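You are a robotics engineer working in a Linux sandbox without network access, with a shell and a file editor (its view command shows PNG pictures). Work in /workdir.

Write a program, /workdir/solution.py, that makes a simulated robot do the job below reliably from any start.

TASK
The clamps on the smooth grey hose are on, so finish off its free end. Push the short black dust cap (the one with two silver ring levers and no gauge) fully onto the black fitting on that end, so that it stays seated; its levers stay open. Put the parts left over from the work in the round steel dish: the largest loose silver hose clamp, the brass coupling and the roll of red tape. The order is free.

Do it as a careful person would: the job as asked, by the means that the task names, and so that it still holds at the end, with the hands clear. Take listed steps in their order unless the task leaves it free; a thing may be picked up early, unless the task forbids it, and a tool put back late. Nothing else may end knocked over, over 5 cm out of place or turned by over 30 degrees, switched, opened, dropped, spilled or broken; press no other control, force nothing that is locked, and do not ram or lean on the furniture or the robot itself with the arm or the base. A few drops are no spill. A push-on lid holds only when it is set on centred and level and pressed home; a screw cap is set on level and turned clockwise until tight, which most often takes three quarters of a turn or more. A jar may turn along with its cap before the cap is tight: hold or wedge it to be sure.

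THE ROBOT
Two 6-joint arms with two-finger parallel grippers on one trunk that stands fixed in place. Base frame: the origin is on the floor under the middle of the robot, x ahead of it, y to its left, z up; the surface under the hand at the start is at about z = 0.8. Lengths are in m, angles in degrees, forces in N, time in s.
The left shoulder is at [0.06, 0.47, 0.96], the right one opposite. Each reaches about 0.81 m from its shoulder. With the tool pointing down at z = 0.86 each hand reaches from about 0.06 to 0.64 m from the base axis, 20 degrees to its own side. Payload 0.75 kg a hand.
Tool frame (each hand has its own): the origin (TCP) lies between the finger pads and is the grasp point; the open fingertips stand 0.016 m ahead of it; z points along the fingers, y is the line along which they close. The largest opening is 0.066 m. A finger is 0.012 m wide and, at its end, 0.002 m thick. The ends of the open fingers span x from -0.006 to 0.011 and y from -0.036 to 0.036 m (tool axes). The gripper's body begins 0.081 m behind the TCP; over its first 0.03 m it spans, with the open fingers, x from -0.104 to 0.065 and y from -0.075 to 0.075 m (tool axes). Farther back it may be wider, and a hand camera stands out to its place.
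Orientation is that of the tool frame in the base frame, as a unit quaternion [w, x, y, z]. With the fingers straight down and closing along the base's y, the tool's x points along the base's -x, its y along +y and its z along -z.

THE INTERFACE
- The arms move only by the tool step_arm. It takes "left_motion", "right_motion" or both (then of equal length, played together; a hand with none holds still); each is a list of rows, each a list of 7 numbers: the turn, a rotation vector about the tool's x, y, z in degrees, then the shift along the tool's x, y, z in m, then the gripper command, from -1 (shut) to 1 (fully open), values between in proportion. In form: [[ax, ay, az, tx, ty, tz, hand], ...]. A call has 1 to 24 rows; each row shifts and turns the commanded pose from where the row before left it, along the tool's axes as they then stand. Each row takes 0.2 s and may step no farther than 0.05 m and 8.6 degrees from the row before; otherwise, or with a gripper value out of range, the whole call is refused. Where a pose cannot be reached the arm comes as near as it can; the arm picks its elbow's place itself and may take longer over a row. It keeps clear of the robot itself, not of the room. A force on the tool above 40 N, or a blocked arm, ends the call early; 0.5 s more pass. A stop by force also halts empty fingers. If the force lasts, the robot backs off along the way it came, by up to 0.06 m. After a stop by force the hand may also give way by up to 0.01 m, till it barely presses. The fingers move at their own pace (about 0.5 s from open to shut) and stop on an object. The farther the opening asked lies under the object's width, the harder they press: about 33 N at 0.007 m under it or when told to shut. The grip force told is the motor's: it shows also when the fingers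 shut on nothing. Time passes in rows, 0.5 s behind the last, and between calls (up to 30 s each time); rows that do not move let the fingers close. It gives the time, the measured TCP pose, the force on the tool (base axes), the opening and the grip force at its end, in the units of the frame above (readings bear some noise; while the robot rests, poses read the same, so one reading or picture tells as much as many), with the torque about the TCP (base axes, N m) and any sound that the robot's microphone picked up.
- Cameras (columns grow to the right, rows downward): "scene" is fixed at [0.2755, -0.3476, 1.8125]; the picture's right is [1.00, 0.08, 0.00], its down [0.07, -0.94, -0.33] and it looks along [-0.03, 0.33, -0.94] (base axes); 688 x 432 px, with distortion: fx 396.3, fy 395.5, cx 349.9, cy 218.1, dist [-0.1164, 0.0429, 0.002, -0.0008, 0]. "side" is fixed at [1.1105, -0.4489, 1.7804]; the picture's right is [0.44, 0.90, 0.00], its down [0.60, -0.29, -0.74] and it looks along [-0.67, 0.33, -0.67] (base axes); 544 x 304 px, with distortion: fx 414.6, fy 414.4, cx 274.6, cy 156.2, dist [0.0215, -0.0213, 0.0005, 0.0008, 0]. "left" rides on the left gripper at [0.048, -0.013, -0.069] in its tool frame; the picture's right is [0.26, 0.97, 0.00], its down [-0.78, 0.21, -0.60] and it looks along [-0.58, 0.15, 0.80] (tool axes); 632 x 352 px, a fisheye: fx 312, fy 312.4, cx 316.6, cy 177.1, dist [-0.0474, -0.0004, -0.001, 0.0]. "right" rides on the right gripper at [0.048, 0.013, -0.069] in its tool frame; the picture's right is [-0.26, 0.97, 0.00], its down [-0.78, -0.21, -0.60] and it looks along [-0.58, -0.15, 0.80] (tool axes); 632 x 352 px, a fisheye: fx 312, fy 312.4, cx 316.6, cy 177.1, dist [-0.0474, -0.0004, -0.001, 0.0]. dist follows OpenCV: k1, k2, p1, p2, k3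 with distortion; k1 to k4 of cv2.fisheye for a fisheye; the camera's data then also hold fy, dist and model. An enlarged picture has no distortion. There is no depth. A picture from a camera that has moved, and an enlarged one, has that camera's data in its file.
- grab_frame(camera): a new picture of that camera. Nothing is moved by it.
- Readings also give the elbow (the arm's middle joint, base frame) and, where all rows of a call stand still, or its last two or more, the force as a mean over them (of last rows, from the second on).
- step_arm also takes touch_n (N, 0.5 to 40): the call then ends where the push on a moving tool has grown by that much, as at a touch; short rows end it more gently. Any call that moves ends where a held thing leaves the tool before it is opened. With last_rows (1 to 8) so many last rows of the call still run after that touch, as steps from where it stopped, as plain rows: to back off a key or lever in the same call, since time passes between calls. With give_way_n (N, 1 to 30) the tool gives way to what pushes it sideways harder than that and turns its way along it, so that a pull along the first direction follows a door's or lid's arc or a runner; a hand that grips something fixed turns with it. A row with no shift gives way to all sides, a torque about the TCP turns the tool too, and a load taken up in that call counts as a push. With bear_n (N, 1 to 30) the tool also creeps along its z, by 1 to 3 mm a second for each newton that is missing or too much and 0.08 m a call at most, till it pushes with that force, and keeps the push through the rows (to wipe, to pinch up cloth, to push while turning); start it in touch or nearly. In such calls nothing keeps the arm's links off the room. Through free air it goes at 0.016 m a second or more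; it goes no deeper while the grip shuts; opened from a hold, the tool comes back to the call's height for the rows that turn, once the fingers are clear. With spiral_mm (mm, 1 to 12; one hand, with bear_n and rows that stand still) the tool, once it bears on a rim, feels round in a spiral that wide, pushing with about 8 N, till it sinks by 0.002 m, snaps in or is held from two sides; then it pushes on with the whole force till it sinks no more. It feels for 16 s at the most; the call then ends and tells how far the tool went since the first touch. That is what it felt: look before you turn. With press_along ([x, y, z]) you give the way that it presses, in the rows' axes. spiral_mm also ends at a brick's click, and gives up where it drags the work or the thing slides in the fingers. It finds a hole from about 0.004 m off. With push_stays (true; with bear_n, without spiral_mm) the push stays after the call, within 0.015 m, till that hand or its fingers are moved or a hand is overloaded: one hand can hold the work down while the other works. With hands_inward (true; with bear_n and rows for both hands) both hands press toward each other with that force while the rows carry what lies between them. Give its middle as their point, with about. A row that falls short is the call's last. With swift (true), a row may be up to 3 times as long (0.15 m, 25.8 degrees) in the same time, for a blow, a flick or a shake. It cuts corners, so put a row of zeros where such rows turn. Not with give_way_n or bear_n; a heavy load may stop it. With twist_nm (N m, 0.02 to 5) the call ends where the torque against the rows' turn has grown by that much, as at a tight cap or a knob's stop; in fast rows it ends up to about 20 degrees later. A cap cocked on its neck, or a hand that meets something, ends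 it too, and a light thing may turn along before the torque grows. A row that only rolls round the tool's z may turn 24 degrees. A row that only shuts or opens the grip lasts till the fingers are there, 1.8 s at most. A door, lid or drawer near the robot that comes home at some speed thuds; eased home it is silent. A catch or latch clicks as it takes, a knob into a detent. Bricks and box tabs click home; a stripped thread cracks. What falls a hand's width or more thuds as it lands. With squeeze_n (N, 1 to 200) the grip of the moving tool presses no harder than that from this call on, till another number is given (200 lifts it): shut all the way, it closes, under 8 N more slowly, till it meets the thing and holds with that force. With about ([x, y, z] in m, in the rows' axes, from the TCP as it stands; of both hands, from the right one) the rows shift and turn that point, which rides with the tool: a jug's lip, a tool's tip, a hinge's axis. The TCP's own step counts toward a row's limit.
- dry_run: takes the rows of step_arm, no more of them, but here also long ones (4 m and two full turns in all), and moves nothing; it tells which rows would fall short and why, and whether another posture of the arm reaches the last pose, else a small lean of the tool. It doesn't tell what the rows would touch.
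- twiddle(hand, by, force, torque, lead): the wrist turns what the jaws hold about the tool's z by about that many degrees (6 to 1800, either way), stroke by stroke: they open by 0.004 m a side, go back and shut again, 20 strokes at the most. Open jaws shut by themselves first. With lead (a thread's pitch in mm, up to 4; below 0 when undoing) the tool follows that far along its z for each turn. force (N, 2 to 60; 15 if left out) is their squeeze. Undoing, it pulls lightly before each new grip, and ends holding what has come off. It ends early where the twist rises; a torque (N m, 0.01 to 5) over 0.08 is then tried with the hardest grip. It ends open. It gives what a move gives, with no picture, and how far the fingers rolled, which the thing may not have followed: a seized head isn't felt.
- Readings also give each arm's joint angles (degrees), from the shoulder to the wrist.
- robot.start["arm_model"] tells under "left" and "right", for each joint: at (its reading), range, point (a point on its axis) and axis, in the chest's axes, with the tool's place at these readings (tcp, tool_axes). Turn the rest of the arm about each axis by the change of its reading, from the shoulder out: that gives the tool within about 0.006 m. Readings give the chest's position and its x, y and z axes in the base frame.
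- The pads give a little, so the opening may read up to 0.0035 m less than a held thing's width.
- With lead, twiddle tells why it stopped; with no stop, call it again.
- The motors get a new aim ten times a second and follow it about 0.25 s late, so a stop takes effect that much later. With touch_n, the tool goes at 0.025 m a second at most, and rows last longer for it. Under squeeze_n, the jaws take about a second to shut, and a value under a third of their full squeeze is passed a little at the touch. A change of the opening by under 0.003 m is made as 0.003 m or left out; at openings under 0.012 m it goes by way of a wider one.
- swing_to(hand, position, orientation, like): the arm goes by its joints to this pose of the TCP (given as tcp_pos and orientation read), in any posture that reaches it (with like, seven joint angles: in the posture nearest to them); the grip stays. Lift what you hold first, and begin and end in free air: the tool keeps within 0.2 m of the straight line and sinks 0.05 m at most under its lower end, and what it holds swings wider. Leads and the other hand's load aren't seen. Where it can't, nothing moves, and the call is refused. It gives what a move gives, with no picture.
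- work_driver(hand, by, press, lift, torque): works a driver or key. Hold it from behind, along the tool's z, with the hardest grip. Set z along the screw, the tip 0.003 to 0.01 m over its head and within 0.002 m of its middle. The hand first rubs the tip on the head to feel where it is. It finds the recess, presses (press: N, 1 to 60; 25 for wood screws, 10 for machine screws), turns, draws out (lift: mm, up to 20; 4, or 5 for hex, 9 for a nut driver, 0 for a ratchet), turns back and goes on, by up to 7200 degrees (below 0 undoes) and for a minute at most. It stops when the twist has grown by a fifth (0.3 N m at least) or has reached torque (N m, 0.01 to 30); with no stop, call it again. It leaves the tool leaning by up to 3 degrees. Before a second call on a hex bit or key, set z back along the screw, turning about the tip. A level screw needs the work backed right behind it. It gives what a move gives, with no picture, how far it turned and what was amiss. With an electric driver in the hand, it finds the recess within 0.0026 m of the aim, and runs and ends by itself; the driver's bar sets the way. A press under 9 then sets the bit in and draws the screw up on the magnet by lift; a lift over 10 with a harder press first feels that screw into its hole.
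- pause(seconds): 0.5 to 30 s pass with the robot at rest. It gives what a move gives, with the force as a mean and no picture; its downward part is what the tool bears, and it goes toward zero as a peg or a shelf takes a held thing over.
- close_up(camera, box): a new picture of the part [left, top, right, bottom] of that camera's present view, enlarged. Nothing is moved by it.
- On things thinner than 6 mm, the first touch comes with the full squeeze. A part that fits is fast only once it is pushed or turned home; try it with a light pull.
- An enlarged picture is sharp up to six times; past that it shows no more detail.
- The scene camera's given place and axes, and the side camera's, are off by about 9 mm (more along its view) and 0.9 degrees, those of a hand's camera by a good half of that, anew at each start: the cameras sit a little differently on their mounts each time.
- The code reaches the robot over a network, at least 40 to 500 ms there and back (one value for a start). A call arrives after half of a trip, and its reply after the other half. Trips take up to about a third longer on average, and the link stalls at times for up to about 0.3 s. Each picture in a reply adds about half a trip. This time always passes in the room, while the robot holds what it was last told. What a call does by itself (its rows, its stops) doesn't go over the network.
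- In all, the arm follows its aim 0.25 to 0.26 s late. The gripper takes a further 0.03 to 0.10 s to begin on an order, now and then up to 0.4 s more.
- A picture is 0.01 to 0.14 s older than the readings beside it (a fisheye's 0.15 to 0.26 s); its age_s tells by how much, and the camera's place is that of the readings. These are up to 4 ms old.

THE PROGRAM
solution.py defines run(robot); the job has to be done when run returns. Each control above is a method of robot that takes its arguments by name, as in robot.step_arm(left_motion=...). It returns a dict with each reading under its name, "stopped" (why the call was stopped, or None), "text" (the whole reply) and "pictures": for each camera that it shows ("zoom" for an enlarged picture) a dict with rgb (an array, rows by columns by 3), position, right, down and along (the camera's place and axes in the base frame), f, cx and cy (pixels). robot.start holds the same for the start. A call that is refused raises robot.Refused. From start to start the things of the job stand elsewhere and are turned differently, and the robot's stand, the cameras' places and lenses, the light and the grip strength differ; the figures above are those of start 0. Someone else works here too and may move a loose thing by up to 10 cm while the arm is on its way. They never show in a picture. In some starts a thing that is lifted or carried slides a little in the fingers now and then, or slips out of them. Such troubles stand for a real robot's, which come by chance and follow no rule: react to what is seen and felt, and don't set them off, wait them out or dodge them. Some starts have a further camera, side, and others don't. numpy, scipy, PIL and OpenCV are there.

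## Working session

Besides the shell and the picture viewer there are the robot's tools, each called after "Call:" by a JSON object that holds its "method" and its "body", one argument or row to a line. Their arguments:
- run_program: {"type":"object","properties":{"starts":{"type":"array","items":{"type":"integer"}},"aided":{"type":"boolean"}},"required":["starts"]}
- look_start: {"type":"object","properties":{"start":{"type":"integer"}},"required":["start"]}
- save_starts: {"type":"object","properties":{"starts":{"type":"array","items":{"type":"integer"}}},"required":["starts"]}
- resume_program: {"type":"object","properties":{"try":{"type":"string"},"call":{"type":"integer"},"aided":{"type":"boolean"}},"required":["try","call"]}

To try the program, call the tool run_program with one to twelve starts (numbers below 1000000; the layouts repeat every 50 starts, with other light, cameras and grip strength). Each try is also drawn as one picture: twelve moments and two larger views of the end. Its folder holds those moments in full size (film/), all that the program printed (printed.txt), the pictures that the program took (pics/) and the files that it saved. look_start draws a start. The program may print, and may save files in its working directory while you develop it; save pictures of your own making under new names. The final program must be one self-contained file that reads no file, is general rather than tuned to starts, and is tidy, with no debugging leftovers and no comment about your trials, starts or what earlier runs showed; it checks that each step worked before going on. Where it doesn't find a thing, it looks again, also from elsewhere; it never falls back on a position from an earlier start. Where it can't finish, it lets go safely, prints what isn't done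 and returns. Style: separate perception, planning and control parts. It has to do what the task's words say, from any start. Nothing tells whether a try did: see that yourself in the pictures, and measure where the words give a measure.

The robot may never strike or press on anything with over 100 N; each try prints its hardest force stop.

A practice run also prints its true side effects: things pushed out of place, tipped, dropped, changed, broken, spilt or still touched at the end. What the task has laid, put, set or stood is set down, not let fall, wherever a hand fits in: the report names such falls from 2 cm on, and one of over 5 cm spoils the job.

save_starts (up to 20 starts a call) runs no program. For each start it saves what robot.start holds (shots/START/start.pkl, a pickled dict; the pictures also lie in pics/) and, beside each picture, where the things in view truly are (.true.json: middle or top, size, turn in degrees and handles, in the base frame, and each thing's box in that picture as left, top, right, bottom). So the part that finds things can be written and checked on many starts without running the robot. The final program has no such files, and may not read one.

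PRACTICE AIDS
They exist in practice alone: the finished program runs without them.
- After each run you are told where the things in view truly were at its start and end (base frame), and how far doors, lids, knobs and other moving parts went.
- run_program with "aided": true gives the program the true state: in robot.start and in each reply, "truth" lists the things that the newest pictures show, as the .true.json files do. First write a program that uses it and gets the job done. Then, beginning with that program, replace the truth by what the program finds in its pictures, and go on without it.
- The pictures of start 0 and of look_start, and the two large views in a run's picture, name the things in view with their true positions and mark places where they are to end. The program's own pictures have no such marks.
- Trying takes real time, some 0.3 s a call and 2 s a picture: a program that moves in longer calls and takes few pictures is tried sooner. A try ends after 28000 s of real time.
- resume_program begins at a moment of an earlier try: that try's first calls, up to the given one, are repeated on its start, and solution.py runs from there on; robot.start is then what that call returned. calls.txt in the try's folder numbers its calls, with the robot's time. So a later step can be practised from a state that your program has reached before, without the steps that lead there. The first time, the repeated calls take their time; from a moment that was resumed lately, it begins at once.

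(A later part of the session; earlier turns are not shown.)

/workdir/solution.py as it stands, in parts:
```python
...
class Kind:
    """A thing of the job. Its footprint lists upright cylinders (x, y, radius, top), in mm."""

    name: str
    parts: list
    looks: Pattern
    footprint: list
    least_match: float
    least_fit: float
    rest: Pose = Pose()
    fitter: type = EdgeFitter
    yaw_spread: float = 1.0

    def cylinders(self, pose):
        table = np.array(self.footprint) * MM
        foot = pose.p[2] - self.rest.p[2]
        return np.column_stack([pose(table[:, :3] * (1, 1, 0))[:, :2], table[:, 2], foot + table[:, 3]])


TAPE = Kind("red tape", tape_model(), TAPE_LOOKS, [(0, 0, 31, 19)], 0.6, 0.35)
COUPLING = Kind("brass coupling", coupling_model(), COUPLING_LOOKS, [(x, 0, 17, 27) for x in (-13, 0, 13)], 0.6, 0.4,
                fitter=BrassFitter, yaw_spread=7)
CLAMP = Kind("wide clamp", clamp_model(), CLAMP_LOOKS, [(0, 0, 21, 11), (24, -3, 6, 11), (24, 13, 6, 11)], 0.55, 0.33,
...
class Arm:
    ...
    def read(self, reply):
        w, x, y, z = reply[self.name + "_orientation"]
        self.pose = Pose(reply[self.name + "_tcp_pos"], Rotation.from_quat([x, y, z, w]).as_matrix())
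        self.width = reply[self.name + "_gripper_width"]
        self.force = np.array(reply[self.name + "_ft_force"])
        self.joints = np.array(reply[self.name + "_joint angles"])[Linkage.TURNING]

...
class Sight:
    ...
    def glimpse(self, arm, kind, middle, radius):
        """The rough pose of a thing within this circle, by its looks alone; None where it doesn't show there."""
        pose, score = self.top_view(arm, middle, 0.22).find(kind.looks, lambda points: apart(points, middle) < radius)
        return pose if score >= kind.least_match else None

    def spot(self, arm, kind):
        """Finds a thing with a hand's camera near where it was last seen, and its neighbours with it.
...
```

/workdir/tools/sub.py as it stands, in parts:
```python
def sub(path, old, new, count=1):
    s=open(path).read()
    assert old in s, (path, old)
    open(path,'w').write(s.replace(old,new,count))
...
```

```bash
cd /workdir && cat src/35_survey.py src/70_capping.py
```

```text
# ---------------------------------------------------------------------------
# Perception: finding things on the bench
# ---------------------------------------------------------------------------

BENCH = 0.8
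EDGE_NORMALS = range(0, 180, 30)


def round_kernel(radius):
    return cv2.getStructuringElement(cv2.MORPH_ELLIPSE, (2 * radius + 1, 2 * radius + 1))


def ramp(values, low, high):
    return np.clip((values - low) / (high - low), 0, 1).astype(np.float32)


def colour_planes(rgb, seen):
    """How red, golden, blue and light each pixel is beside the picture's usual colour."""
    r, g, b = np.moveaxis(np.log(cv2.GaussianBlur(rgb.astype(np.float32), (0, 0), 0.7) + 12), -1, 0)
    red, yellow, light = ((p - np.median(p[seen])) * seen for p in (r - g, g - b, (r + g + b) / 3))
    return {"red": ramp(red, 0.25, 0.45), "blue": ramp(-yellow - red, 0.05, 0.14), "light": light,
            "gold": ramp(yellow + 0.5 * red, 0.13, 0.27) * ramp(yellow - 0.5 * red, 0.0, 0.08)}


class BrassFitter:
    """Like EdgeFitter, for a convex model of prisms: matches its extent to that of the largest golden patch."""

    WAYS = np.array([heading(degrees)[:2] for degrees in range(0, 360, 10)])

    def __init__(self, parts, view, guess, spreads, others=()):
        self.parts, self.view, self.guess, self.others = parts, view, guess, others
        self.corners = np.concatenate([part.pose(part.corners) for part in parts])
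        self.spreads = in_units(spreads)

    def patch(self):
        gold = colour_planes(self.view.rgb, self.view.rgb.max(2) > 0)["gold"] > 0.9
        gold = cv2.morphologyEx(gold.astype(np.uint8), cv2.MORPH_OPEN, round_kernel(3))
        gold = cv2.morphologyEx(gold, cv2.MORPH_CLOSE, round_kernel(9))
        patches = cv2.findContours(gold, cv2.RETR_EXTERNAL, cv2.CHAIN_APPROX_SIMPLE)[0]
        return max(patches, key=cv2.contourArea)[:, 0] if patches else np.zeros((1, 2), np.int32)

    def pose(self, stray):
        return self.guess @ Pose.from_vector(stray * self.spreads)

    def reaches(self, stray):
        """How far each corner lies along each way in the picture."""
        return self.view.project(self.pose(stray)(self.corners)) @ self.WAYS.T

    def solve(self):
        """The best pose, and its score by how well the patch's extent and size agree with it."""
        patch, pixels_per_mm = self.patch(), self.view.scale(self.guess.p) * MM
        extent = (patch @ self.WAYS.T).max(0)

        def misses(stray):
            return ((self.reaches(stray).max(0) - extent) / pixels_per_mm)[seen]

        def residuals(stray):
            return np.r_[0.6 * np.arcsinh(misses(stray) / noise), stray]

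        best = np.zeros(6)
        for noise in (6, 2, 0.7):
            seen = in_sight(self.pose(best)(self.corners), self.view, self.others)[self.reaches(best).argmax(0)]
            best = least_squares(residuals, best).x
        met = np.exp(-(misses(best) / 1.5) ** 2).sum() / max(seen.sum(), len(seen) / 2)
        hull = cv2.convexHull(np.float32(self.view.project(self.pose(best)(self.corners))))
        return self.pose(best), float(met + min(cv2.contourArea(patch) / cv2.contourArea(hull), 1)) / 2


class TopView:
    """Part of the bench as from straight above, a pixel to the millimetre: rows run along x, columns along y."""

    LEVEL = BENCH + 0.016

    def __init__(self, view, low, high, hidden=()):
        self.eye = view.pose.p
        grid = np.meshgrid(np.arange(low[0], high[0], MM), np.arange(low[1], high[1], MM), [self.LEVEL], indexing="ij")
        self.places = np.concatenate(grid, -1)
        pixels = view.project(self.places)
        clear = np.ones(view.rgb.shape[:2], np.uint8)
        for points in hidden:
            cv2.fillConvexPoly(clear, cv2.convexHull(np.round(view.project(points)).astype(np.int32)), 0)
        self.rgb = sample(view.rgb, pixels)
        self.seen = view.shows(pixels) & (sample(clear, pixels) > 0) & (self.rgb.max(2) > 0)
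        self.planes = planes = colour_planes(self.rgb, self.seen if self.seen.any() else ~self.seen)
        light = planes["light"]
        gleam = np.minimum(cv2.morphologyEx(light, cv2.MORPH_TOPHAT, round_kernel(6)), light + 0.2)
        planes.update(gleam=ramp(gleam, 0.25, 0.6), pale=ramp(light, 0.15, 0.45), bright=ramp(light, 0.4, 0.8))
        planes["near gleam"] = cv2.dilate(planes["gleam"], round_kernel(1))
        planes["gold"] = cv2.morphologyEx(planes["gold"], cv2.MORPH_CLOSE, round_kernel(7))
        inner = cv2.erode(np.uint8(self.seen), round_kernel(3))
        slope = np.dstack(np.gradient(cv2.GaussianBlur(light, (0, 0), 1.0))) * inner[..., None]
        for normal in EDGE_NORMALS:
            across, along = np.moveaxis(np.abs(slope @ turn(UP, normal)[:2, :2]), -1, 0)
            planes[f"edge {normal}"] = cv2.dilate(ramp(across - 1.5 * along, 0.02, 0.07), round_kernel(3))

    def find(self, pattern, allowed):
        """The pose at which the pattern matches best among the allowed places, and how well."""
        best, barred = (-np.inf, None, None), ~allowed(self.places)
        for yaw, kernels in pattern.kernels.items():
            scores = sum(cv2.filter2D(self.planes[name], -1, kernel, borderType=cv2.BORDER_CONSTANT)
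                         for name, kernel in kernels.items())
            scores = cv2.GaussianBlur(scores, (0, 0), 0.8) - 2 * barred
            if scores.max() > best[0]:
                best = (float(scores.max()), np.unravel_index(scores.argmax(), scores.shape), yaw)
        score, cell, yaw = best
        ray = self.places[cell] - self.eye
        x, y, _ = self.eye + ray * (BENCH + pattern.level - self.eye[2]) / ray[2]
        return frame((x, y, BENCH), heading(yaw)), score


class Pattern:
    """A thing's looks from above: (plane, weight, strokes) each; a stroke is (x0, y0, x1, y1, near, far) in mm
    and covers what lies between those distances from the line."""

    def __init__(self, level, yaws, *regions):
        self.level, self.regions = level * MM, regions
        self.radius = int(max(max(map(abs, s[:4])) + s[5] for *_, strokes in regions for s in strokes)) + 8
        self.kernels = {yaw: self.drawn(yaw) for yaw in yaws}

    def drawn(self, yaw):
        span = np.arange(-self.radius, self.radius + 1.0)
        grid = np.dstack(np.meshgrid(span, span, indexing="ij")) @ turn(UP, yaw)[:2, :2]
        kernels = {}
        for name, weight, strokes in self.regions:
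            covered = np.zeros(grid.shape[:2], bool)
            for x0, y0, x1, y1, near, far in strokes:
                line, offset = np.array([x1 - x0, y1 - y0]), grid - (x0, y0)
                share = np.clip(offset @ line / max(line @ line, 1e-9), 0, 1)
                distance = np.linalg.norm(offset - share[..., None] * line, axis=2)
                covered |= (distance >= near) & (distance <= far)
            kernels[name] = kernels.get(name, 0) + np.float32(covered * weight / covered.sum())
        return kernels


def ring(near, far, x=0.0, y=0.0):
    return x, y, x, y, near, far


TAPE_LOOKS = Pattern(17, [0], ("red", 1, [ring(22, 29)]), ("red", -1, [ring(0, 12)]), ("red", -1, [ring(38, 45)]))
COUPLING_LOOKS = Pattern(14, range(0, 180, 10),
                         ("gold", 1, [(-20, y, 20, y, 0, 5) for y in (-7, 0, 7)]),
                         ("gold", -1, [(-14, 0, 14, 0, 20, 28)]))
CLAMP_LOOKS = Pattern(11, range(0, 360, 15),
                      ("near gleam", 0.8, [ring(19, 20.2)]), ("pale", 0.2, [(24, -6, 24, 15, 0, 3)]),
                      ("pale", -0.6, [ring(0, 15)]), ("gleam", -0.6, [ring(24, 29)]), ("red", -1, [ring(22, 29)]))
DISH_LOOKS = Pattern(42, [0], ("pale", 0.25, [ring(0, 70)]), ("pale", -0.25, [ring(86, 94)]),
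                     *[(f"edge {normal}", 0.125, [ring(0, 1.5, *77 * heading(normal + half + offset)[:2])
                                                  for half in (0, 180) for offset in range(-14, 15, 2)])
                       for normal in EDGE_NORMALS])
CAP_LOOKS = Pattern(20, range(0, 360, 6),
                    ("near gleam", 0.55, [(-4, s * 24.5, 17, s * 50, 0, 1) for s in (1, -1)]),
                    ("near gleam", 0.3, [ring(7.4, 8.6, 22.9, s * 44.7) for s in (1, -1)]),
                    ("near gleam", 0.15, [ring(0, 3, -14, s * 23.5) for s in (1, -1)]),
                    ("gleam", -0.7, [(-25, 0, 20, 0, 0, 14)] + [(-14, s * 34, 3, s * 54, 0, 4) for s in (1, -1)]))
FITTING_LOOKS = Pattern(26, range(0, 360, 8),
                        ("bright", 0.55, [(-41, -5, -41, 5, 0, 4), (-56, -6, -56, 6, 0, 4)]),
                        ("blue", 0.45, [(-76, 0, -90, 0, 0, 7)]),
                        ("pale", -0.5, [(-22, 0, -5, 0, 0, 9)]),
                        ("pale", -0.5, [(-85, s * 28, -10, s * 28, 0, 3) for s in (1, -1)]))


# ---------------------------------------------------------------------------
# Control: pushing the cap onto the hose's fitting
# ---------------------------------------------------------------------------

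class Capper:
    """The right hand lifts the hose's end and watches; the left pushes the cap onto it."""

    APPROACH_GAPS = mm(28, 21, 15, 10, 6, 3)
    ENTRY_GAPS = mm(-1, -5, -11, -16, -21)
    FORCE_STEPS = (6, 5, 4, 3, 3, 3, 3, 4, 5, 5)
    FORCE_LIMIT = 34
    HOSE_SLIP = (2.5, 2, 2.5, 8, 10, 6)

    def __init__(self, rig, sight, handler):
        self.rig, self.sight, self.handler = rig, sight, handler
        self.left, self.right = rig.left, rig.right
        self.link = Pose()  # from where the left arm's readings put a thing to where the right arm's do
        self.slack = {}
        self.seen_on = False

    def snapped(self):
        """Whether the cap was heard to snap home, and not to pop off since."""
        return [sound for sound in self.rig.sounds if sound in ("snap", "pop")][-1:] == ["snap"]

    def lies_apart(self):
        """Whether the cap was last seen on the bench away from the fitting."""
        places = self.sight.places
        return CAP in places and FITTING in places and apart(places[CAP].p, places[FITTING].p) > 0.06

    def done(self):
        return self.seen_on and self.snapped()

    def hand_over(self):
        """Takes the cap up with the right hand and passes it, closed end first, to the left."""
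        rig, sight, left, right = self.rig, self.sight, self.left, self.right
        self.handler.fetch(right, CAP, HANDOVER_HOLDS)
        goal = MEETING @ right.load.held.inv()
        rig.travel({right: goal.turned(turn(MEETING.R[:, 0], np.degrees(np.arcsin(goal.R[2, 1]))), MEETING.p)})
        sight.refit_load(right, (3, 2, 3, 4, 8, 4))
        cap = right.carried()
        upright, flat = laying_flat(left, end_on(cap))
        rig.set_opening(left, FULL_OPENING)
        rig.travel({left: upright})
        rig.move(left, flat, backed(end_on(cap), 0.09))
        for back, spread, tilt in ((0.045, 10, 5), (0.015, 4, 3), (0.0, 3, 2)):
            cap = sight.fit_held(left, right, cap, (spread,) * 3 + (tilt,) * 3)
            rig.lead(left, backed(end_on(cap), back))
        if not rig.shut(left, CAP_WIDTHS):
            raise Mishap("the left hand missed the cap")
        left.load = Load(CAP, left.pose.inv() @ cap, left.width, right.load.trail)
        self.link = Pose(0.75 * (right.carried().p - cap.p))
        self.handler.let_go(right, 0.022)
        rig.move(right, backed(right.pose, 0.10), pace=0.015)
        rig.move(left, backed(left.aim, 0.12))

    def take_hose(self):
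        self.handler.inspect(self.right, FITTING)
        hand = self.sight.places[FITTING] @ HOSE_HOLD.hand
        self.rig.set_opening(self.right, HOSE_HOLD.opening)
        self.rig.travel({self.right: within_reach(self.right, hand.shifted(mm(-60, 40, 110)))})
        self.rig.move(self.right, within_reach(self.right, hand.shifted(mm(-10, 15, 60))))
        self.handler.close_on(self.right, FITTING, HOSE_HOLD)
        self.sight.refit_load(self.right, self.HOSE_SLIP)

    def haul(self, goal, within, tries):
        """Leads the hose's end to a goal; the hose's pull and the arm's own friction may stop it on the way."""
        for _ in range(5):
            with suppress(Stopped):
                return self.rig.lead(self.right, goal, within, tries)

    def carry_hose(self, goal):
        self.right.load.trail.append(goal)
        self.haul(goal, 0.005, 5)
        self.sight.refit_load(self.right, self.HOSE_SLIP)

    def draw_hose(self):
        right = self.right
        for goal in plan_draw(self.left, right, right.pose, right.carried()):
            self.carry_hose(goal)
        lift = plan_lift(right.carried())
        if lift > 0.005:
            self.carry_hose(right.load.trail[-1].shifted(lift * UP))

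    def measure(self, spread=3, refit=False):
        """The plug's and the cap's poses as the right hand's camera has them, and the cap's mouth from the tip."""
        left, right = self.left, self.right
        cap = self.sight.fit_held(right, left, self.link @ left.carried(), (spread,) * 3 + (1 + spread / 2.5,) * 3,
                                  [(FITTING, right.carried())], least=0.17 + 0.007 * spread)
        self.link = cap @ left.carried().inv()
        if refit:
            self.sight.refit_load(right, (1, 1, 1, 2, 2, 2), [(CAP, cap)])
        return right.carried(), cap, right.carried().inv()(cap.p)

    def station(self, gap):
        """Where the cap should be at this gap, its levers to either side of the right fingers."""
        return facing(self.right.carried(), gap, -self.right.pose.R[:, 2])

    def advance(self, gap, plug, cap, mouth):
        """Moves the cap on to this gap, steering it onto the plug's axis while it is still off the plug."""
        steering = 0.9 * (mouth[0] > -0.003)
        shift = plug.R @ ((gap, 0, 0) - mouth * (1, steering, steering))
        goal, back = self.left.aim, self.link.R.T
        if gap >= 0.015:
            goal = goal.turned(back @ self.station(gap).R @ cap.R.T @ back.T, self.left.carried().p)
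        self.rig.follow({self.left: eased(self.left.aim, goal.shifted(back @ shift))})

    def left_hand_for(self, cap):
        """The left hand's pose that puts the cap where the right arm has this one."""
        return self.link.inv() @ cap @ self.left.load.held.inv()

    def present(self):
        """Holds the cap before the plug, and to either side of that until it shows between the right fingers."""
        self.sight.refit_load(self.left, (2, 2, 2, 3, 5, 3))
        self.rig.move(self.left, self.left_hand_for(self.station(0.075)))
        for aside in mm(0, 22, -22):
            self.rig.lead(self.left, self.left_hand_for(self.station(0.042) @ Pose((0, aside, 0))), 0.004, 2)
            with suppress(Mishap):
                return self.measure(10)
        raise Mishap("the right hand does not see the cap")

    def meet(self):
        """Presents the cap; where that shows the plug to be too far for the left arm, the plug comes nearer."""
        seen, trail = self.present(), self.right.load.trail
        farther = plan_nearer(self.left, self.left_hand_for(self.station(-SEAT_DEPTH)), apart(trail[0].p, trail[-1].p))
        if farther < 0.008:
            return seen
        self.rig.move(self.left, backed(self.left.aim, 0.04).shifted(farther * DRAW_WAY))
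        self.carry_hose(trail[-1].shifted(farther * DRAW_WAY))
        return self.present()

    def insert(self):
        """Brings the cap over the plug in one run forward, as the joints stick where they turn back."""
        plug, cap, mouth = self.meet()
        for step, gap in enumerate(self.APPROACH_GAPS):
            self.advance(gap, plug, cap, mouth)
            plug, cap, mouth = self.measure(refit=step == 2)
        for _ in range(3):
            if np.hypot(*mouth[1:]) > 0.0012 and mouth[0] > 0.001:
                self.advance(mouth[0] - 0.0007, plug, cap, mouth)
                plug, cap, mouth = self.measure()
        if np.hypot(*mouth[1:]) > 0.004:
            return False
        for gap in self.ENTRY_GAPS:
            if mouth[0] > -0.014:
                self.slack = {arm: arm.strain() for arm in (self.left, self.right)}
            self.advance(gap, plug, cap, mouth)
            plug, cap, mouth = self.measure(refit=gap in self.ENTRY_GAPS[1::2])
            if mouth[0] > gap + 0.008:
                break
        return mouth[0] < -0.014

    def bear(self, forces, giving=0.0):
        """Strains both arms so that cap and plug bear on each other along their axis; tells of a stop."""
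        paths = {}
        for arm, middle, share, aside in ((self.left, (-0.85, 0.1), (1, 1, 1, 0.5, 0.5, 0.5), 0.0),
                                          (self.right, (-1.4, -0.3), (1, 0.4, 0.7, 1, 1, 1), giving)):
            part, strain = arm.carried(), self.slack[arm] * (1, 0, 0, 1, 0.3, 1)
            strain[1:3] = middle
            force = forces[arm] * part.R[:, 0] + aside
            strain += arm.linkage.strain_for(arm.joints, force, part.p - arm.pose.p) * share
            paths[arm] = eased(arm.aim, arm.linkage.strained(arm.joints, arm.pose, strain))
        return self.rig.play(paths)

    def rock(self):
        """Rocks the cap a little each way, which frees it where it binds on the plug."""
        aim = self.left.aim
        cap = aim @ self.left.load.held
        axis = cap.R[:, 0]
        for way in (0, 180, 90, 270):
            goal = aim.turned(turn(turn(axis, way) @ np.cross(UP, axis), 4), cap(mm(-9, 0, 0)))
            if self.rig.play({self.left: eased(aim, goal) + eased(goal, aim)[:-1]}) or self.snapped():
                return

    def press_home(self):
        """Bears harder until the cap snaps home; the right arm gives way to what pushes it sideways."""
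        left, right = self.left, self.right
        forces, giving, plug = {left: 8.0, right: 8.0}, np.zeros(3), right.carried()
        sideways = unit(np.cross(UP, plug.R[:, 0]))
        self.bear(forces)
        for step in self.FORCE_STEPS:
            if self.snapped() or plug.gap_to(right.carried())[0] > 0.04:
                break
            giving += 0.12 * (right.force @ sideways) * sideways
            for arm in forces:
                forces[arm] += np.clip(self.FORCE_LIMIT - np.linalg.norm(arm.force), 0, step)
            forces[left] = min(forces[left], forces[right] + 10)
            if self.bear(forces, giving):
                forces[right] -= 4
            elif max(forces.values()) > 16 and not self.snapped():
                self.rock()
        self.bear(dict.fromkeys(forces, 0.0))
        return self.snapped()

    def part_hands(self):
        """Takes the plug straight back from the left hand, which would sag if it moved first, and then that hand."""
        left, right = self.left, self.right
        if right.has(FITTING):
            with suppress(Stopped):
                self.rig.move(right, right.aim.shifted(-0.04 * right.carried().R[:, 0] + 0.012 * UP), pace=0.008)
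        self.rig.move(left, backed(left.aim, 0.02).shifted(0.02 * UP), backed(left.aim, 0.12), pace=0.02)

    def release_cap(self):
        """Lets the cap go, and looks whether it stays seated by itself."""
        seat = self.right.carried().inv() @ self.link @ self.left.carried()
        self.handler.let_go(self.left, FULL_OPENING)
        self.part_hands()
        plug = self.right.carried()
        cap = self.sight.fit(self.right, CAP, plug @ seat, (3, 3, 3, 3, 3, 3), others=[(FITTING, plug)])
        if plug.inv()(cap.p)[0] > 0.005 - SEAT_DEPTH or not self.snapped():
            raise Mishap("the cap did not stay on")
        self.seen_on = True

    def lay_hose_back(self):
        right = self.right
        rest, *trail = right.load.trail
        for goal in reversed(trail[:2]):
            self.haul(goal, 0.005, 2)
        self.haul(rest.shifted(0.001 * UP), 0.003, 4)
        self.handler.let_go(right, 0.016)
        self.leave_hose()

    def leave_hose(self):
        clear = backed(self.right.aim, 0.065)
        self.rig.move(self.right, within_reach(self.right, clear), pace=0.015)
        self.rig.move(self.right, within_reach(self.right, clear.shifted(mm(-80, 30, 50))))

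    def draw_left_in(self, stand_up):
        """Brings the left hand back into its arm's plane, and if asked to, on to pointing down."""
        if lean(self.left.pose) > 45:
            upright, flat = laying_flat(self.left, self.left.pose)
            self.rig.move(self.left, flat)
            self.rig.unwind(self.left)
            self.rig.move(self.left, upright if stand_up else flat)

    def put_cap_down(self):
        """Lays the cap from the left hand on the bench, mouth first and as flat as the hand can go."""
        left = self.left
        self.draw_left_in(stand_up=True)
        spot = (left.load.trail[0].p + mm(0, 40, 0)) * (1, 1, 0) + (BENCH + 0.062) * UP
        self.handler.lower(left, hand_pose(spot, homeward(left, spot) - 90, 0, -45))
        self.handler.leave(left, FULL_OPENING)

    def withdraw(self):
        """Gets the hands away from each other and from the hose, which is laid back; the left may keep the cap."""
        left, right = self.left, self.right
        if left.has(CAP) and self.snapped():
            self.handler.let_go(left, FULL_OPENING)
        if not left.load and lean(left.pose) > 45:
            self.rig.set_opening(left, FULL_OPENING)
        if lean(left.pose) > 45 and apart(left.pose.p, right.pose.p) < 0.16:
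            self.part_hands()
        if right.has(FITTING):
            self.lay_hose_back()
        elif FITTING in self.sight.places and apart(right.pose.p, self.sight.places[FITTING].p) < 0.09:
            self.leave_hose()
        self.draw_left_in(stand_up=not left.load)

    def fit_cap(self):
        """Pushes the cap home on the hose's fitting."""
        left, right = self.left, self.right
        if self.snapped() and not self.lies_apart():
            self.seen_on = True
            return
        self.rig.sounds.clear()
        if not left.has(CAP):
            self.hand_over()
        self.take_hose()
        self.draw_hose()
        for _ in range(4):
            if self.insert() and self.press_home():
                break
            self.part_hands()
            self.carry_hose(right.load.trail[-1])
        else:
            raise Mishap("the cap did not go home")
        self.release_cap()
        self.withdraw()
```

```bash
cd /workdir && python3 - <<'EOF'
exec(open('tools/sub.py').read())
sub(KI, "    yaw_spread: float = 1.0\n", "    yaw_spread: float = 1.0\n    least_glimpse: float = 0.55\n")
sub(KI, "[(0, 0, 31, 19)], 0.6, 0.35)", "[(0, 0, 31, 19)], 0.6, 0.35, least_glimpse=0.33)")
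sub(KI, "fitter=BrassFitter, yaw_spread=7)", "fitter=BrassFitter, yaw_spread=7, least_glimpse=0.4)")
sub(S, "return pose if score >= kind.least_match else None\n\n    def spot", "return pose if score >= kind.least_glimpse else None\n\n    def spot")
EOF
cat tools/build.sh; cat exp/main_gl.py | tail -30; tools/build.sh src/90_main.py; grep -c REPLAY solution.py; python3 -c "import solution"; awk 'length>120' src/*.py
```

```text
#!/bin/bash
# [REPLAY="'013',113"] build.sh main.py [clean]
cd /workdir
cat src/[0-8]*.py $1 > solution.py
[ -z "$2" ] && { cat tools/wrap.py; echo "_REPLAY = (${REPLAY})"; } >> solution.py
python3 -m py_compile solution.py && wc -l solution.py
                for _ in range(self.ATTEMPTS):
                    look = not self.attempt(kind, look or kind not in self.sight.places and not self.rig.left.load)
                    if not look:
                        break
            self.empty_hands(keep_cap=False)
            self.persist(self.handler.park, self.rig.right)
            self.persist(self.handler.look_in_dish, list(self.handler.contents))
            look = True
            if not self.undone():
                break
        self.persist(self.handler.park, self.rig.left, self.rig.right)
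        for kind in self.undone():
            print(f"Not done: the {kind.name} is not", "seated on the fitting." if kind is CAP else "seen in the dish.")


def run(robot):
    job = Job(robot)
    rig, sight, handler = job.rig, job.sight, job.handler
    rig.set_opening(rig.left, FULL_OPENING)
    sight.calibrate(rig.left)
    handler.look_round([DISH])
    middle = handler.find_dish(rig.left).p * (1, 1, 0)
    top = sight.top_view(rig.left, middle, 0.22)
    inside = apart(top.places, middle) < 0.08
    cv2.imwrite('top.png', np.hstack([top.rgb[..., ::-1]] + [np.dstack([top.planes[n] * 255] * 3) for n in ('red', 'gold')]))
    for k in LEFTOVERS:
        p, s = top.find(k.looks, lambda q: apart(q, middle) < 0.058)
        print(k.name, p.p - middle, s)
    print((top.planes['red'] * inside).sum(), (top.planes['gold'] * inside).sum())

2122 solution.py
3
```

Call:
{"method": "run_program", "body": {
  "starts": [84,134,1184,2207,3319,4426]
}}

```text
start 84: the program ran to its end; ended at 602 s after 361 calls; force stops 2, the hardest at 40 N; side effects: none; picture: runs/046_start84/film.png
truly, at the start (base frame, m): wide hose clamp middle [0.472, 0.018, 0.805], turned 48.0 degrees; steel parts dish middle [0.423, 0.19, 0.821], turned 160.0 degrees; cam adapter middle [0.528, -0.331, 0.817], turned -132.0 degrees; brass coupling middle [0.344, -0.047, 0.814], turned -64.0 degrees; insulating tape middle [0.364, -0.235, 0.809], turned -116.0 degrees; dust cap second cam lever middle [0.391, -0.104, 0.818], turned to 125.0 degrees (shut 0.0, open 125.0); dust cap first cam lever middle [0.391, -0.036, 0.818], turned to 125.0 degrees (shut 0.0, open 125.0); dust cap middle [0.419, -0.07, 0.818], turned 90.0 degrees; wide clamp screw middle [0.476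, 0.042, 0.805], turned to -0.0 degrees (shut 0.0, open 720.0); nut driver middle [0.578, -0.028, 0.816], turned 94.0 degrees; rear clamp screw middle [0.534, -0.359, 0.827], turned to 0.0 degrees (shut 0.0, open 1980.0); gauge coupler first cam lever middle [0.559, 0.191, 0.818], turned to 0.0 degrees (shut 0.0, open 125.0); test valve lever middle [0.566, 0.265, 0.845], turned to 0.0 degrees (shut 0.0, open 90.0); gauge coupler middle [0.582, 0.24, 0.827], turned -177.0 degrees; gauge coupler second cam lever middle [0.61, 0.193, 0.818], turned to 0.0 degrees (shut 0.0, open 125.0); outlet hose middle [0.658, -0.318, 0.847]
truly, at the end (base frame, m): wide hose clamp middle [0.404, 0.159, 0.819], turned 22.0 degrees; steel parts dish middle [0.423, 0.19, 0.821], turned 160.0 degrees; cam adapter middle [0.527, -0.336, 0.817], turned -130.0 degrees; brass coupling middle [0.452, 0.183, 0.828], turned 66.0 degrees; insulating tape middle [0.41, 0.214, 0.823], turned -89.0 degrees; dust cap first cam lever middle [0.505, -0.356, 0.825], turned to 125.0 degrees (shut 0.0, open 125.0); rear clamp screw middle [0.534, -0.364, 0.828], turned to 0.0 degrees (shut 0.0, open 1980.0); dust cap middle [0.505, -0.312, 0.821], turned -130.0 degrees; battery plug middle [0.635, 0.537, 0.893], turned 90.0 degrees; pump rocker switch middle [0.631, 0.594, 0.869], turned to -12.0 degrees (shut -12.0, open 12.0); dust cap second cam lever middle [0.549, -0.303, 0.817], turned to 125.0 degrees (shut 0.0, open 125.0); battery isolator knob middle [0.629, 0.661, 0.877], turned to 0.0 degrees (shut 0.0, open 90.0); wide clamp screw middle [0.419, 0.178, 0.819], turned to 0.0 degrees (shut 0.0, open 720.0); test valve lever middle [0.566, 0.265, 0.845], turned to 0.0 degrees (shut 0.0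, open 90.0); battery lead middle [0.694, 0.643, 0.987]; worn rubber gasket middle [0.655, 0.45, 0.802], turned 90.0 degrees
truly, parts that move: dust cap second cam lever turns from 0 (shut) to 125 (open) degrees: 125 at the start, 125 to 125 on the way, 125 at the end; dust cap first cam lever turns from 0 (shut) to 125 (open) degrees: 125 at the start, 125 to 125 on the way, 125 at the end; wide clamp screw turns from 0 (shut) to 720 (open) degrees: -0 at the start, -0 to -0 on the way, 0 at the end; rear clamp screw turns from 0 (shut) to 1980 (open) degrees: 0 at the start, 0 to 0 on the way, 0 at the end; gauge coupler first cam lever turns from 0 (shut) to 125 (open) degrees: 0 at the start, 0 to 0 on the way, 0 at the end; test valve lever turns from 0 (shut) to 90 (open) degrees: 0 at the start, 0 to 0 on the way, 0 at the end; gauge coupler second cam lever turns from 0 (shut) to 125 (open) degrees: 0 at the start, 0 to 0 on the way, 0 at the end; pump rocker switch turns from -12 (shut) to 12 (open) degrees: -12 at the start, -12 to -12 on the way, -12 at the end
While dealing with the wide clamp: the wide clamp is not seen in the dish.

start 134: the program ran to its end; ended at 423 s after 274 calls; force stops 0; side effects: none; picture: runs/046_start134/film.png
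truly, at the start (base frame, m): wide hose clamp middle [0.472, 0.018, 0.805], turned 48.0 degrees; steel parts dish middle [0.423, 0.19, 0.821], turned 160.0 degrees; cam adapter middle [0.528, -0.331, 0.817], turned -132.0 degrees; brass coupling middle [0.344, -0.047, 0.814], turned -64.0 degrees; insulating tape middle [0.364, -0.235, 0.809], turned -116.0 degrees; dust cap first cam lever middle [0.391, -0.036, 0.818], turned to 125.0 degrees (shut 0.0, open 125.0); wide clamp screw middle [0.476, 0.042, 0.805], turned to -0.0 degrees (shut 0.0, open 720.0); dust cap middle [0.419, -0.07, 0.818], turned 90.0 degrees; dust cap second cam lever middle [0.391, -0.104, 0.818], turned to 125.0 degrees (shut 0.0, open 125.0); gauge coupler first cam lever middle [0.559, 0.191, 0.818], turned to 0.0 degrees (shut 0.0, open 125.0); nut driver middle [0.578, -0.028, 0.816], turned 94.0 degrees; test valve lever middle [0.566, 0.265, 0.845], turned to 0.0 degrees (shut 0.0, open 90.0); gauge coupler middle [0.582, 0.24, 0.827], turned -177.0 degrees; gauge coupler second cam lever middle [0.61, 0.193, 0.818], turned to 0.0 degrees (shut 0.0, open 125.0); rear clamp screw middle [0.534, -0.359, 0.827], turned to 0.0 degrees (shut 0.0, open 1980.0); spare clamp screw middle [0.66, 0.296, 0.809], turned to 0.0 degrees (shut 0.0, open 720.0)
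truly, at the end (base frame, m): wide hose clamp middle [0.404, 0.164, 0.819], turned 5.0 degrees; steel parts dish middle [0.423, 0.19, 0.821], turned 160.0 degrees; cam adapter middle [0.528, -0.337, 0.817], turned -130.0 degrees; brass coupling middle [0.453, 0.183, 0.828], turned 71.0 degrees; insulating tape middle [0.41, 0.218, 0.823], turned -67.0 degrees; dust cap first cam lever middle [0.506, -0.358, 0.826], turned to 125.0 degrees (shut 0.0, open 125.0); rear clamp screw middle [0.535, -0.366, 0.828], turned to 0.3 degrees (shut 0.0, open 1980.0); dust cap middle [0.506, -0.313, 0.821], turned -129.0 degrees; battery plug middle [0.635, 0.537, 0.893], turned 90.0 degrees; pump rocker switch middle [0.631, 0.594, 0.869], turned to -12.0 degrees (shut -12.0, open 12.0); dust cap second cam lever middle [0.549, -0.305, 0.816], turned to 125.0 degrees (shut 0.0, open 125.0); test valve lever middle [0.566, 0.265, 0.845], turned to 0.0 degrees (shut 0.0, open 90.0); wide clamp screw middle [0.423, 0.178, 0.819], turned to 0.0 degrees (shut 0.0, open 720.0); battery lead middle [0.694, 0.643, 0.987]; worn rubber gasket middle [0.655, 0.45, 0.802], turned 90.0 degrees; gauge needle middle [0.583, 0.219, 0.855], turned to 0.0 degrees (shut 0.0, open 270.0)
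truly, parts that move: dust cap first cam lever turns from 0 (shut) to 125 (open) degrees: 125 at the start, 125 to 125 on the way, 125 at the end; wide clamp screw turns from 0 (shut) to 720 (open) degrees: -0 at the start, -0 to -0 on the way, 0 at the end; dust cap second cam lever turns from 0 (shut) to 125 (open) degrees: 125 at the start, 125 to 125 on the way, 125 at the end; gauge coupler first cam lever turns from 0 (shut) to 125 (open) degrees: 0 at the start, 0 to 0 on the way, 0 at the end; test valve lever turns from 0 (shut) to 90 (open) degrees: 0 at the start, 0 to 0 on the way, 0 at the end; gauge coupler second cam lever turns from 0 (shut) to 125 (open) degrees: 0 at the start, 0 to 0 on the way, 0 at the end; rear clamp screw turns from 0 (shut) to 1980 (open) degrees: 0 at the start, 0 to 0.3 on the way, 0.3 at the end; spare clamp screw turns from 0 (shut) to 720 (open) degrees: 0 at the start, 0 to 0 on the way, 0 at the end

start 1184: the program ran to its end; ended at 461 s after 276 calls; force stops 1, the hardest at 40 N; side effects: none; picture: runs/046_start1184/film.png
truly, at the start (base frame, m): wide hose clamp middle [0.472, 0.018, 0.805], turned 48.0 degrees; steel parts dish middle [0.423, 0.19, 0.821], turned 160.0 degrees; cam adapter middle [0.528, -0.331, 0.817], turned -132.0 degrees; brass coupling middle [0.344, -0.047, 0.814], turned -64.0 degrees; insulating tape middle [0.364, -0.235, 0.809], turned -116.0 degrees; dust cap first cam lever middle [0.391, -0.036, 0.818], turned to 125.0 degrees (shut 0.0, open 125.0); dust cap middle [0.419, -0.07, 0.818], turned 90.0 degrees; dust cap second cam lever middle [0.391, -0.104, 0.818], turned to 125.0 degrees (shut 0.0, open 125.0); nut driver middle [0.578, -0.028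, 0.816], turned 94.0 degrees; gauge coupler first cam lever middle [0.559, 0.191, 0.818], turned to 0.0 degrees (shut 0.0, open 125.0); test valve lever middle [0.566, 0.265, 0.845], turned to 0.0 degrees (shut 0.0, open 90.0); gauge coupler middle [0.582, 0.24, 0.827], turned -177.0 degrees; gauge coupler second cam lever middle [0.61, 0.193, 0.818], turned to 0.0 degrees (shut 0.0, open 125.0)
truly, at the end (base frame, m): wide hose clamp middle [0.404, 0.161, 0.819], turned 21.0 degrees; steel parts dish middle [0.423, 0.19, 0.821], turned 160.0 degrees; cam adapter middle [0.527, -0.337, 0.817], turned -130.0 degrees; brass coupling middle [0.453, 0.185, 0.828], turned 69.0 degrees; insulating tape middle [0.409, 0.216, 0.823], turned -54.0 degrees; dust cap first cam lever middle [0.505, -0.358, 0.823], turned to 125.0 degrees (shut 0.0, open 125.0); dust cap middle [0.505, -0.313, 0.821], turned -130.0 degrees; battery plug middle [0.635, 0.537, 0.893], turned 90.0 degrees; dust cap second cam lever middle [0.549, -0.305, 0.819], turned to 125.0 degrees (shut 0.0, open 125.0); pump rocker switch middle [0.631, 0.594, 0.869], turned to -12.0 degrees (shut -12.0, open 12.0); battery isolator knob middle [0.629, 0.661, 0.877], turned to 0.0 degrees (shut 0.0, open 90.0); wide clamp screw middle [0.419, 0.179, 0.819], turned to 0.0 degrees (shut 0.0, open 720.0); test valve lever middle [0.566, 0.265, 0.845], turned to 0.0 degrees (shut 0.0, open 90.0); battery lead middle [0.694, 0.643, 0.987]; worn rubber gasket middle [0.655, 0.45, 0.802], turned 90.0 degrees; outlet hose middle [0.658, -0.32, 0.848]
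truly, parts that move: dust cap first cam lever turns from 0 (shut) to 125 (open) degrees: 125 at the start, 125 to 125 on the way, 125 at the end; dust cap second cam lever turns from 0 (shut) to 125 (open) degrees: 125 at the start, 125 to 125 on the way, 125 at the end; gauge coupler first cam lever turns from 0 (shut) to 125 (open) degrees: 0 at the start, 0 to 0 on the way, 0 at the end; test valve lever turns from 0 (shut) to 90 (open) degrees: 0 at the start, 0 to 0 on the way, 0 at the end; gauge coupler second cam lever turns from 0 (shut) to 125 (open) degrees: 0 at the start, 0 to 0 on the way, 0 at the end; pump rocker switch turns from -12 (shut) to 12 (open) degrees: -12 at the start, -12 to -12 on the way, -12 at the end; battery isolator knob turns from 0 (shut) to 90 (open) degrees: 0 at the start, 0 to 0 on the way, 0 at the end; rear clamp screw turns from 0 (shut) to 1980 (open) degrees: 0 at the start, 0 to 0 on the way, 0 at the end

start 2207: the program ran to its end; ended at 370 s after 240 calls; force stops 0; side effects: none; picture: runs/046_start2207/film.png
truly, at the start (base frame, m): wide hose clamp middle [0.449, -0.012, 0.805], turned -118.0 degrees; steel parts dish middle [0.395, 0.239, 0.821], turned 64.0 degrees; cam adapter middle [0.478, -0.331, 0.817], turned -132.0 degrees; brass coupling middle [0.306, 0.005, 0.814], turned 116.0 degrees; insulating tape middle [0.257, -0.182, 0.809], turned 2.0 degrees; dust cap first cam lever middle [0.341, -0.036, 0.818], turned to 125.0 degrees (shut 0.0, open 125.0); dust cap middle [0.37, -0.07, 0.818], turned 90.0 degrees; dust cap second cam lever middle [0.341, -0.105, 0.818], turned to 125.0 degrees (shut 0.0, open 125.0); nut driver middle [0.528, -0.028, 0.816], turned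 94.0 degrees; gauge coupler first cam lever middle [0.509, 0.191, 0.818], turned to 0.0 degrees (shut 0.0, open 125.0); test valve lever middle [0.516, 0.265, 0.845], turned to 0.0 degrees (shut 0.0, open 90.0); gauge coupler middle [0.532, 0.24, 0.827], turned -177.0 degrees; gauge coupler second cam lever middle [0.56, 0.193, 0.818], turned to 0.0 degrees (shut 0.0, open 125.0); rear clamp screw middle [0.484, -0.359, 0.827], turned to 0.0 degrees (shut 0.0, open 1980.0); spare clamp screw middle [0.61, 0.296, 0.809], turned to 0.0 degrees (shut 0.0, open 720.0); hose clamp middle [0.622, 0.31, 0.809], turned -170.0 degrees
truly, at the end (base frame, m): wide hose clamp middle [0.382, 0.208, 0.819], turned 16.0 degrees; steel parts dish middle [0.395, 0.239, 0.821], turned 64.0 degrees; cam adapter middle [0.477, -0.338, 0.817], turned -129.0 degrees; brass coupling middle [0.428, 0.24, 0.828], turned -115.0 degrees; insulating tape middle [0.382, 0.263, 0.823], turned 38.0 degrees; dust cap first cam lever middle [0.455, -0.358, 0.824], turned to 125.0 degrees (shut 0.0, open 125.0); rear clamp screw middle [0.485, -0.366, 0.828], turned to 0.0 degrees (shut 0.0, open 1980.0); dust cap middle [0.455, -0.314, 0.821], turned -129.0 degrees; battery plug middle [0.585, 0.537, 0.893], turned 90.0 degrees; dust cap second cam lever middle [0.499, -0.305, 0.818], turned to 125.0 degrees (shut 0.0, open 125.0); wide clamp screw middle [0.398, 0.225, 0.819], turned to 0.0 degrees (shut 0.0, open 720.0); test valve lever middle [0.516, 0.265, 0.845], turned to 0.0 degrees (shut 0.0, open 90.0); battery lead middle [0.644, 0.643, 0.987]; worn rubber gasket middle [0.605, 0.45, 0.802], turned 90.0 degrees; outlet hose middle [0.608, -0.32, 0.848]; gauge needle middle [0.533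, 0.219, 0.855], turned to 0.0 degrees (shut 0.0, open 270.0)
truly, parts that move: dust cap first cam lever turns from 0 (shut) to 125 (open) degrees: 125 at the start, 125 to 125 on the way, 125 at the end; dust cap second cam lever turns from 0 (shut) to 125 (open) degrees: 125 at the start, 125 to 125 on the way, 125 at the end; gauge coupler first cam lever turns from 0 (shut) to 125 (open) degrees: 0 at the start, 0 to 0 on the way, 0 at the end; test valve lever turns from 0 (shut) to 90 (open) degrees: 0 at the start, 0 to 0 on the way, 0 at the end; gauge coupler second cam lever turns from 0 (shut) to 125 (open) degrees: 0 at the start, 0 to 0 on the way, 0 at the end; rear clamp screw turns from 0 (shut) to 1980 (open) degrees: 0 at the start, 0 to 0 on the way, 0 at the end; spare clamp screw turns from 0 (shut) to 720 (open) degrees: 0 at the start, 0 to 0 on the way, 0 at the end; wide clamp screw turns from 0 (shut) to 720 (open) degrees: -0 at the start, -0 to -0 on the way, 0 at the end

start 3319: the program ran to its end; ended at 317 s after 210 calls; force stops 0; side effects: none; picture: runs/046_start3319/film.png
truly, at the start (base frame, m): wide hose clamp middle [0.455, 0.015, 0.805], turned 176.0 degrees; steel parts dish middle [0.379, 0.229, 0.821], turned -152.0 degrees; cam adapter middle [0.478, -0.331, 0.817], turned -132.0 degrees; brass coupling middle [0.304, 0.027, 0.814], turned -128.0 degrees; insulating tape middle [0.26, -0.081, 0.809], turned -87.0 degrees; dust cap second cam lever middle [0.341, -0.104, 0.818], turned to 125.0 degrees (shut 0.0, open 125.0); dust cap middle [0.369, -0.07, 0.818], turned 90.0 degrees; dust cap first cam lever middle [0.341, -0.036, 0.818], turned to 125.0 degrees (shut 0.0, open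 125.0); wide clamp screw middle [0.434, 0.005, 0.805], turned to -0.0 degrees (shut 0.0, open 720.0); gauge coupler first cam lever middle [0.509, 0.191, 0.818], turned to 0.0 degrees (shut 0.0, open 125.0); nut driver middle [0.528, -0.028, 0.816], turned 94.0 degrees; test valve lever middle [0.516, 0.265, 0.845], turned to 0.0 degrees (shut 0.0, open 90.0); gauge coupler middle [0.532, 0.24, 0.827], turned -177.0 degrees; gauge coupler second cam lever middle [0.56, 0.193, 0.818], turned to 0.0 degrees (shut 0.0, open 125.0); rear clamp screw middle [0.484, -0.359, 0.827], turned to 0.0 degrees (shut 0.0, open 1980.0); outlet hose middle [0.608, -0.318, 0.847]
truly, at the end (base frame, m): wide hose clamp middle [0.365, 0.198, 0.819], turned 98.0 degrees; steel parts dish middle [0.379, 0.229, 0.821], turned -152.0 degrees; cam adapter middle [0.478, -0.337, 0.817], turned -130.0 degrees; brass coupling middle [0.409, 0.229, 0.828], turned -109.0 degrees; insulating tape middle [0.368, 0.258, 0.823], turned -75.0 degrees; dust cap first cam lever middle [0.456, -0.357, 0.825], turned to 125.0 degrees (shut 0.0, open 125.0); rear clamp screw middle [0.485, -0.365, 0.828], turned to 0.0 degrees (shut 0.0, open 1980.0); dust cap middle [0.456, -0.313, 0.821], turned -130.0 degrees; battery plug middle [0.585, 0.537, 0.893], turned 90.0 degrees; pump rocker switch middle [0.581, 0.594, 0.869], turned to -12.0 degrees (shut -12.0, open 12.0); wide clamp screw middle [0.35, 0.217, 0.819], turned to -0.0 degrees (shut 0.0, open 720.0); dust cap second cam lever middle [0.499, -0.305, 0.817], turned to 125.0 degrees (shut 0.0, open 125.0); battery isolator knob middle [0.58, 0.661, 0.877], turned to 0.0 degrees (shut 0.0, open 90.0); test valve lever middle [0.516, 0.265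, 0.845], turned to 0.0 degrees (shut 0.0, open 90.0); battery lead middle [0.644, 0.643, 0.987]; worn rubber gasket middle [0.605, 0.45, 0.802], turned 90.0 degrees
truly, parts that move: dust cap second cam lever turns from 0 (shut) to 125 (open) degrees: 125 at the start, 125 to 125 on the way, 125 at the end; dust cap first cam lever turns from 0 (shut) to 125 (open) degrees: 125 at the start, 125 to 125 on the way, 125 at the end; wide clamp screw turns from 0 (shut) to 720 (open) degrees: -0 at the start, -0 to -0 on the way, -0 at the end; gauge coupler first cam lever turns from 0 (shut) to 125 (open) degrees: 0 at the start, 0 to 0 on the way, 0 at the end; test valve lever turns from 0 (shut) to 90 (open) degrees: 0 at the start, 0 to 0 on the way, 0 at the end; gauge coupler second cam lever turns from 0 (shut) to 125 (open) degrees: 0 at the start, 0 to 0 on the way, 0 at the end; rear clamp screw turns from 0 (shut) to 1980 (open) degrees: 0 at the start, 0 to 0 on the way, 0 at the end; pump rocker switch turns from -12 (shut) to 12 (open) degrees: -12 at the start, -12 to -12 on the way, -12 at the end

start 4426: the program ran to its end; ended at 320 s after 207 calls; force stops 0; side effects: none; picture: runs/046_start4426/film.png
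truly, at the start (base frame, m): wide hose clamp middle [0.406, 0.073, 0.805], turned 119.0 degrees; steel parts dish middle [0.37, 0.287, 0.821], turned -65.0 degrees; cam adapter middle [0.478, -0.28, 0.817], turned -132.0 degrees; brass coupling middle [0.281, 0.118, 0.814], turned -63.0 degrees; insulating tape middle [0.29, -0.037, 0.809], turned 146.0 degrees; dust cap second cam lever middle [0.341, -0.054, 0.818], turned to 125.0 degrees (shut 0.0, open 125.0); dust cap middle [0.369, -0.02, 0.818], turned 90.0 degrees; dust cap first cam lever middle [0.341, 0.015, 0.818], turned to 125.0 degrees (shut 0.0, open 125.0); wide clamp screw middle [0.385, 0.085, 0.805], turned to -0.0 degrees (shut 0.0, open 720.0); gauge coupler first cam lever middle [0.509, 0.241, 0.818], turned to 0.0 degrees (shut 0.0, open 125.0); test valve lever middle [0.516, 0.315, 0.845], turned to 0.0 degrees (shut 0.0, open 90.0); nut driver middle [0.528, 0.022, 0.816], turned 94.0 degrees; gauge coupler middle [0.532, 0.29, 0.827], turned -177.0 degrees; gauge coupler second cam lever middle [0.56, 0.243, 0.818], turned to 0.0 degrees (shut 0.0, open 125.0); rear clamp screw middle [0.484, -0.309, 0.827], turned to 0.0 degrees (shut 0.0, open 1980.0); outlet hose middle [0.608, -0.268, 0.847]
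truly, at the end (base frame, m): wide hose clamp middle [0.353, 0.263, 0.819], turned 26.0 degrees; steel parts dish middle [0.371, 0.289, 0.821], turned -63.0 degrees; cam adapter middle [0.476, -0.284, 0.817], turned -131.0 degrees; brass coupling middle [0.405, 0.283, 0.828], turned -111.0 degrees; insulating tape middle [0.36, 0.318, 0.823], turned 176.0 degrees; wide clamp screw middle [0.366, 0.283, 0.819], turned to -0.0 degrees (shut 0.0, open 720.0); dust cap first cam lever middle [0.454, -0.303, 0.827], turned to 125.0 degrees (shut 0.0, open 125.0); rear clamp screw middle [0.483, -0.312, 0.828], turned to 0.0 degrees (shut 0.0, open 1980.0); test valve lever middle [0.516, 0.315, 0.845], turned to 0.0 degrees (shut 0.0, open 90.0); dust cap middle [0.454, -0.259, 0.821], turned -130.0 degrees; gauge coupler middle [0.532, 0.29, 0.827], turned -177.0 degrees; dust cap second cam lever middle [0.498, -0.252, 0.815], turned to 125.0 degrees (shut 0.0, open 125.0); gauge coupler first cam lever middle [0.509, 0.241, 0.818], turned to 0.0 degrees (shut 0.0, open 125.0); gauge coupler second cam lever middle [0.56, 0.243, 0.818], turned to 0.0 degrees (shut 0.0, open 125.0); outlet hose middle [0.607, -0.268, 0.848]; clamp tray middle [0.65, 0.365, 0.815], turned 90.0 degrees
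truly, parts that move: dust cap second cam lever turns from 0 (shut) to 125 (open) degrees: 125 at the start, 125 to 125 on the way, 125 at the end; dust cap first cam lever turns from 0 (shut) to 125 (open) degrees: 125 at the start, 125 to 125 on the way, 125 at the end; wide clamp screw turns from 0 (shut) to 720 (open) degrees: -0 at the start, -0 to -0 on the way, -0 at the end; gauge coupler first cam lever turns from 0 (shut) to 125 (open) degrees: 0 at the start, 0 to 0 on the way, 0 at the end; test valve lever turns from 0 (shut) to 90 (open) degrees: 0 at the start, 0 to 0 on the way, 0 at the end; gauge coupler second cam lever turns from 0 (shut) to 125 (open) degrees: 0 at the start, 0 to 0 on the way, 0 at the end; rear clamp screw turns from 0 (shut) to 1980 (open) degrees: 0 at the start, 0 to 0 on the way, 0 at the end; pump rocker switch turns from -12 (shut) to 12 (open) degrees: -12 at the start, -12 to -12 on the way, -12 at the end
```

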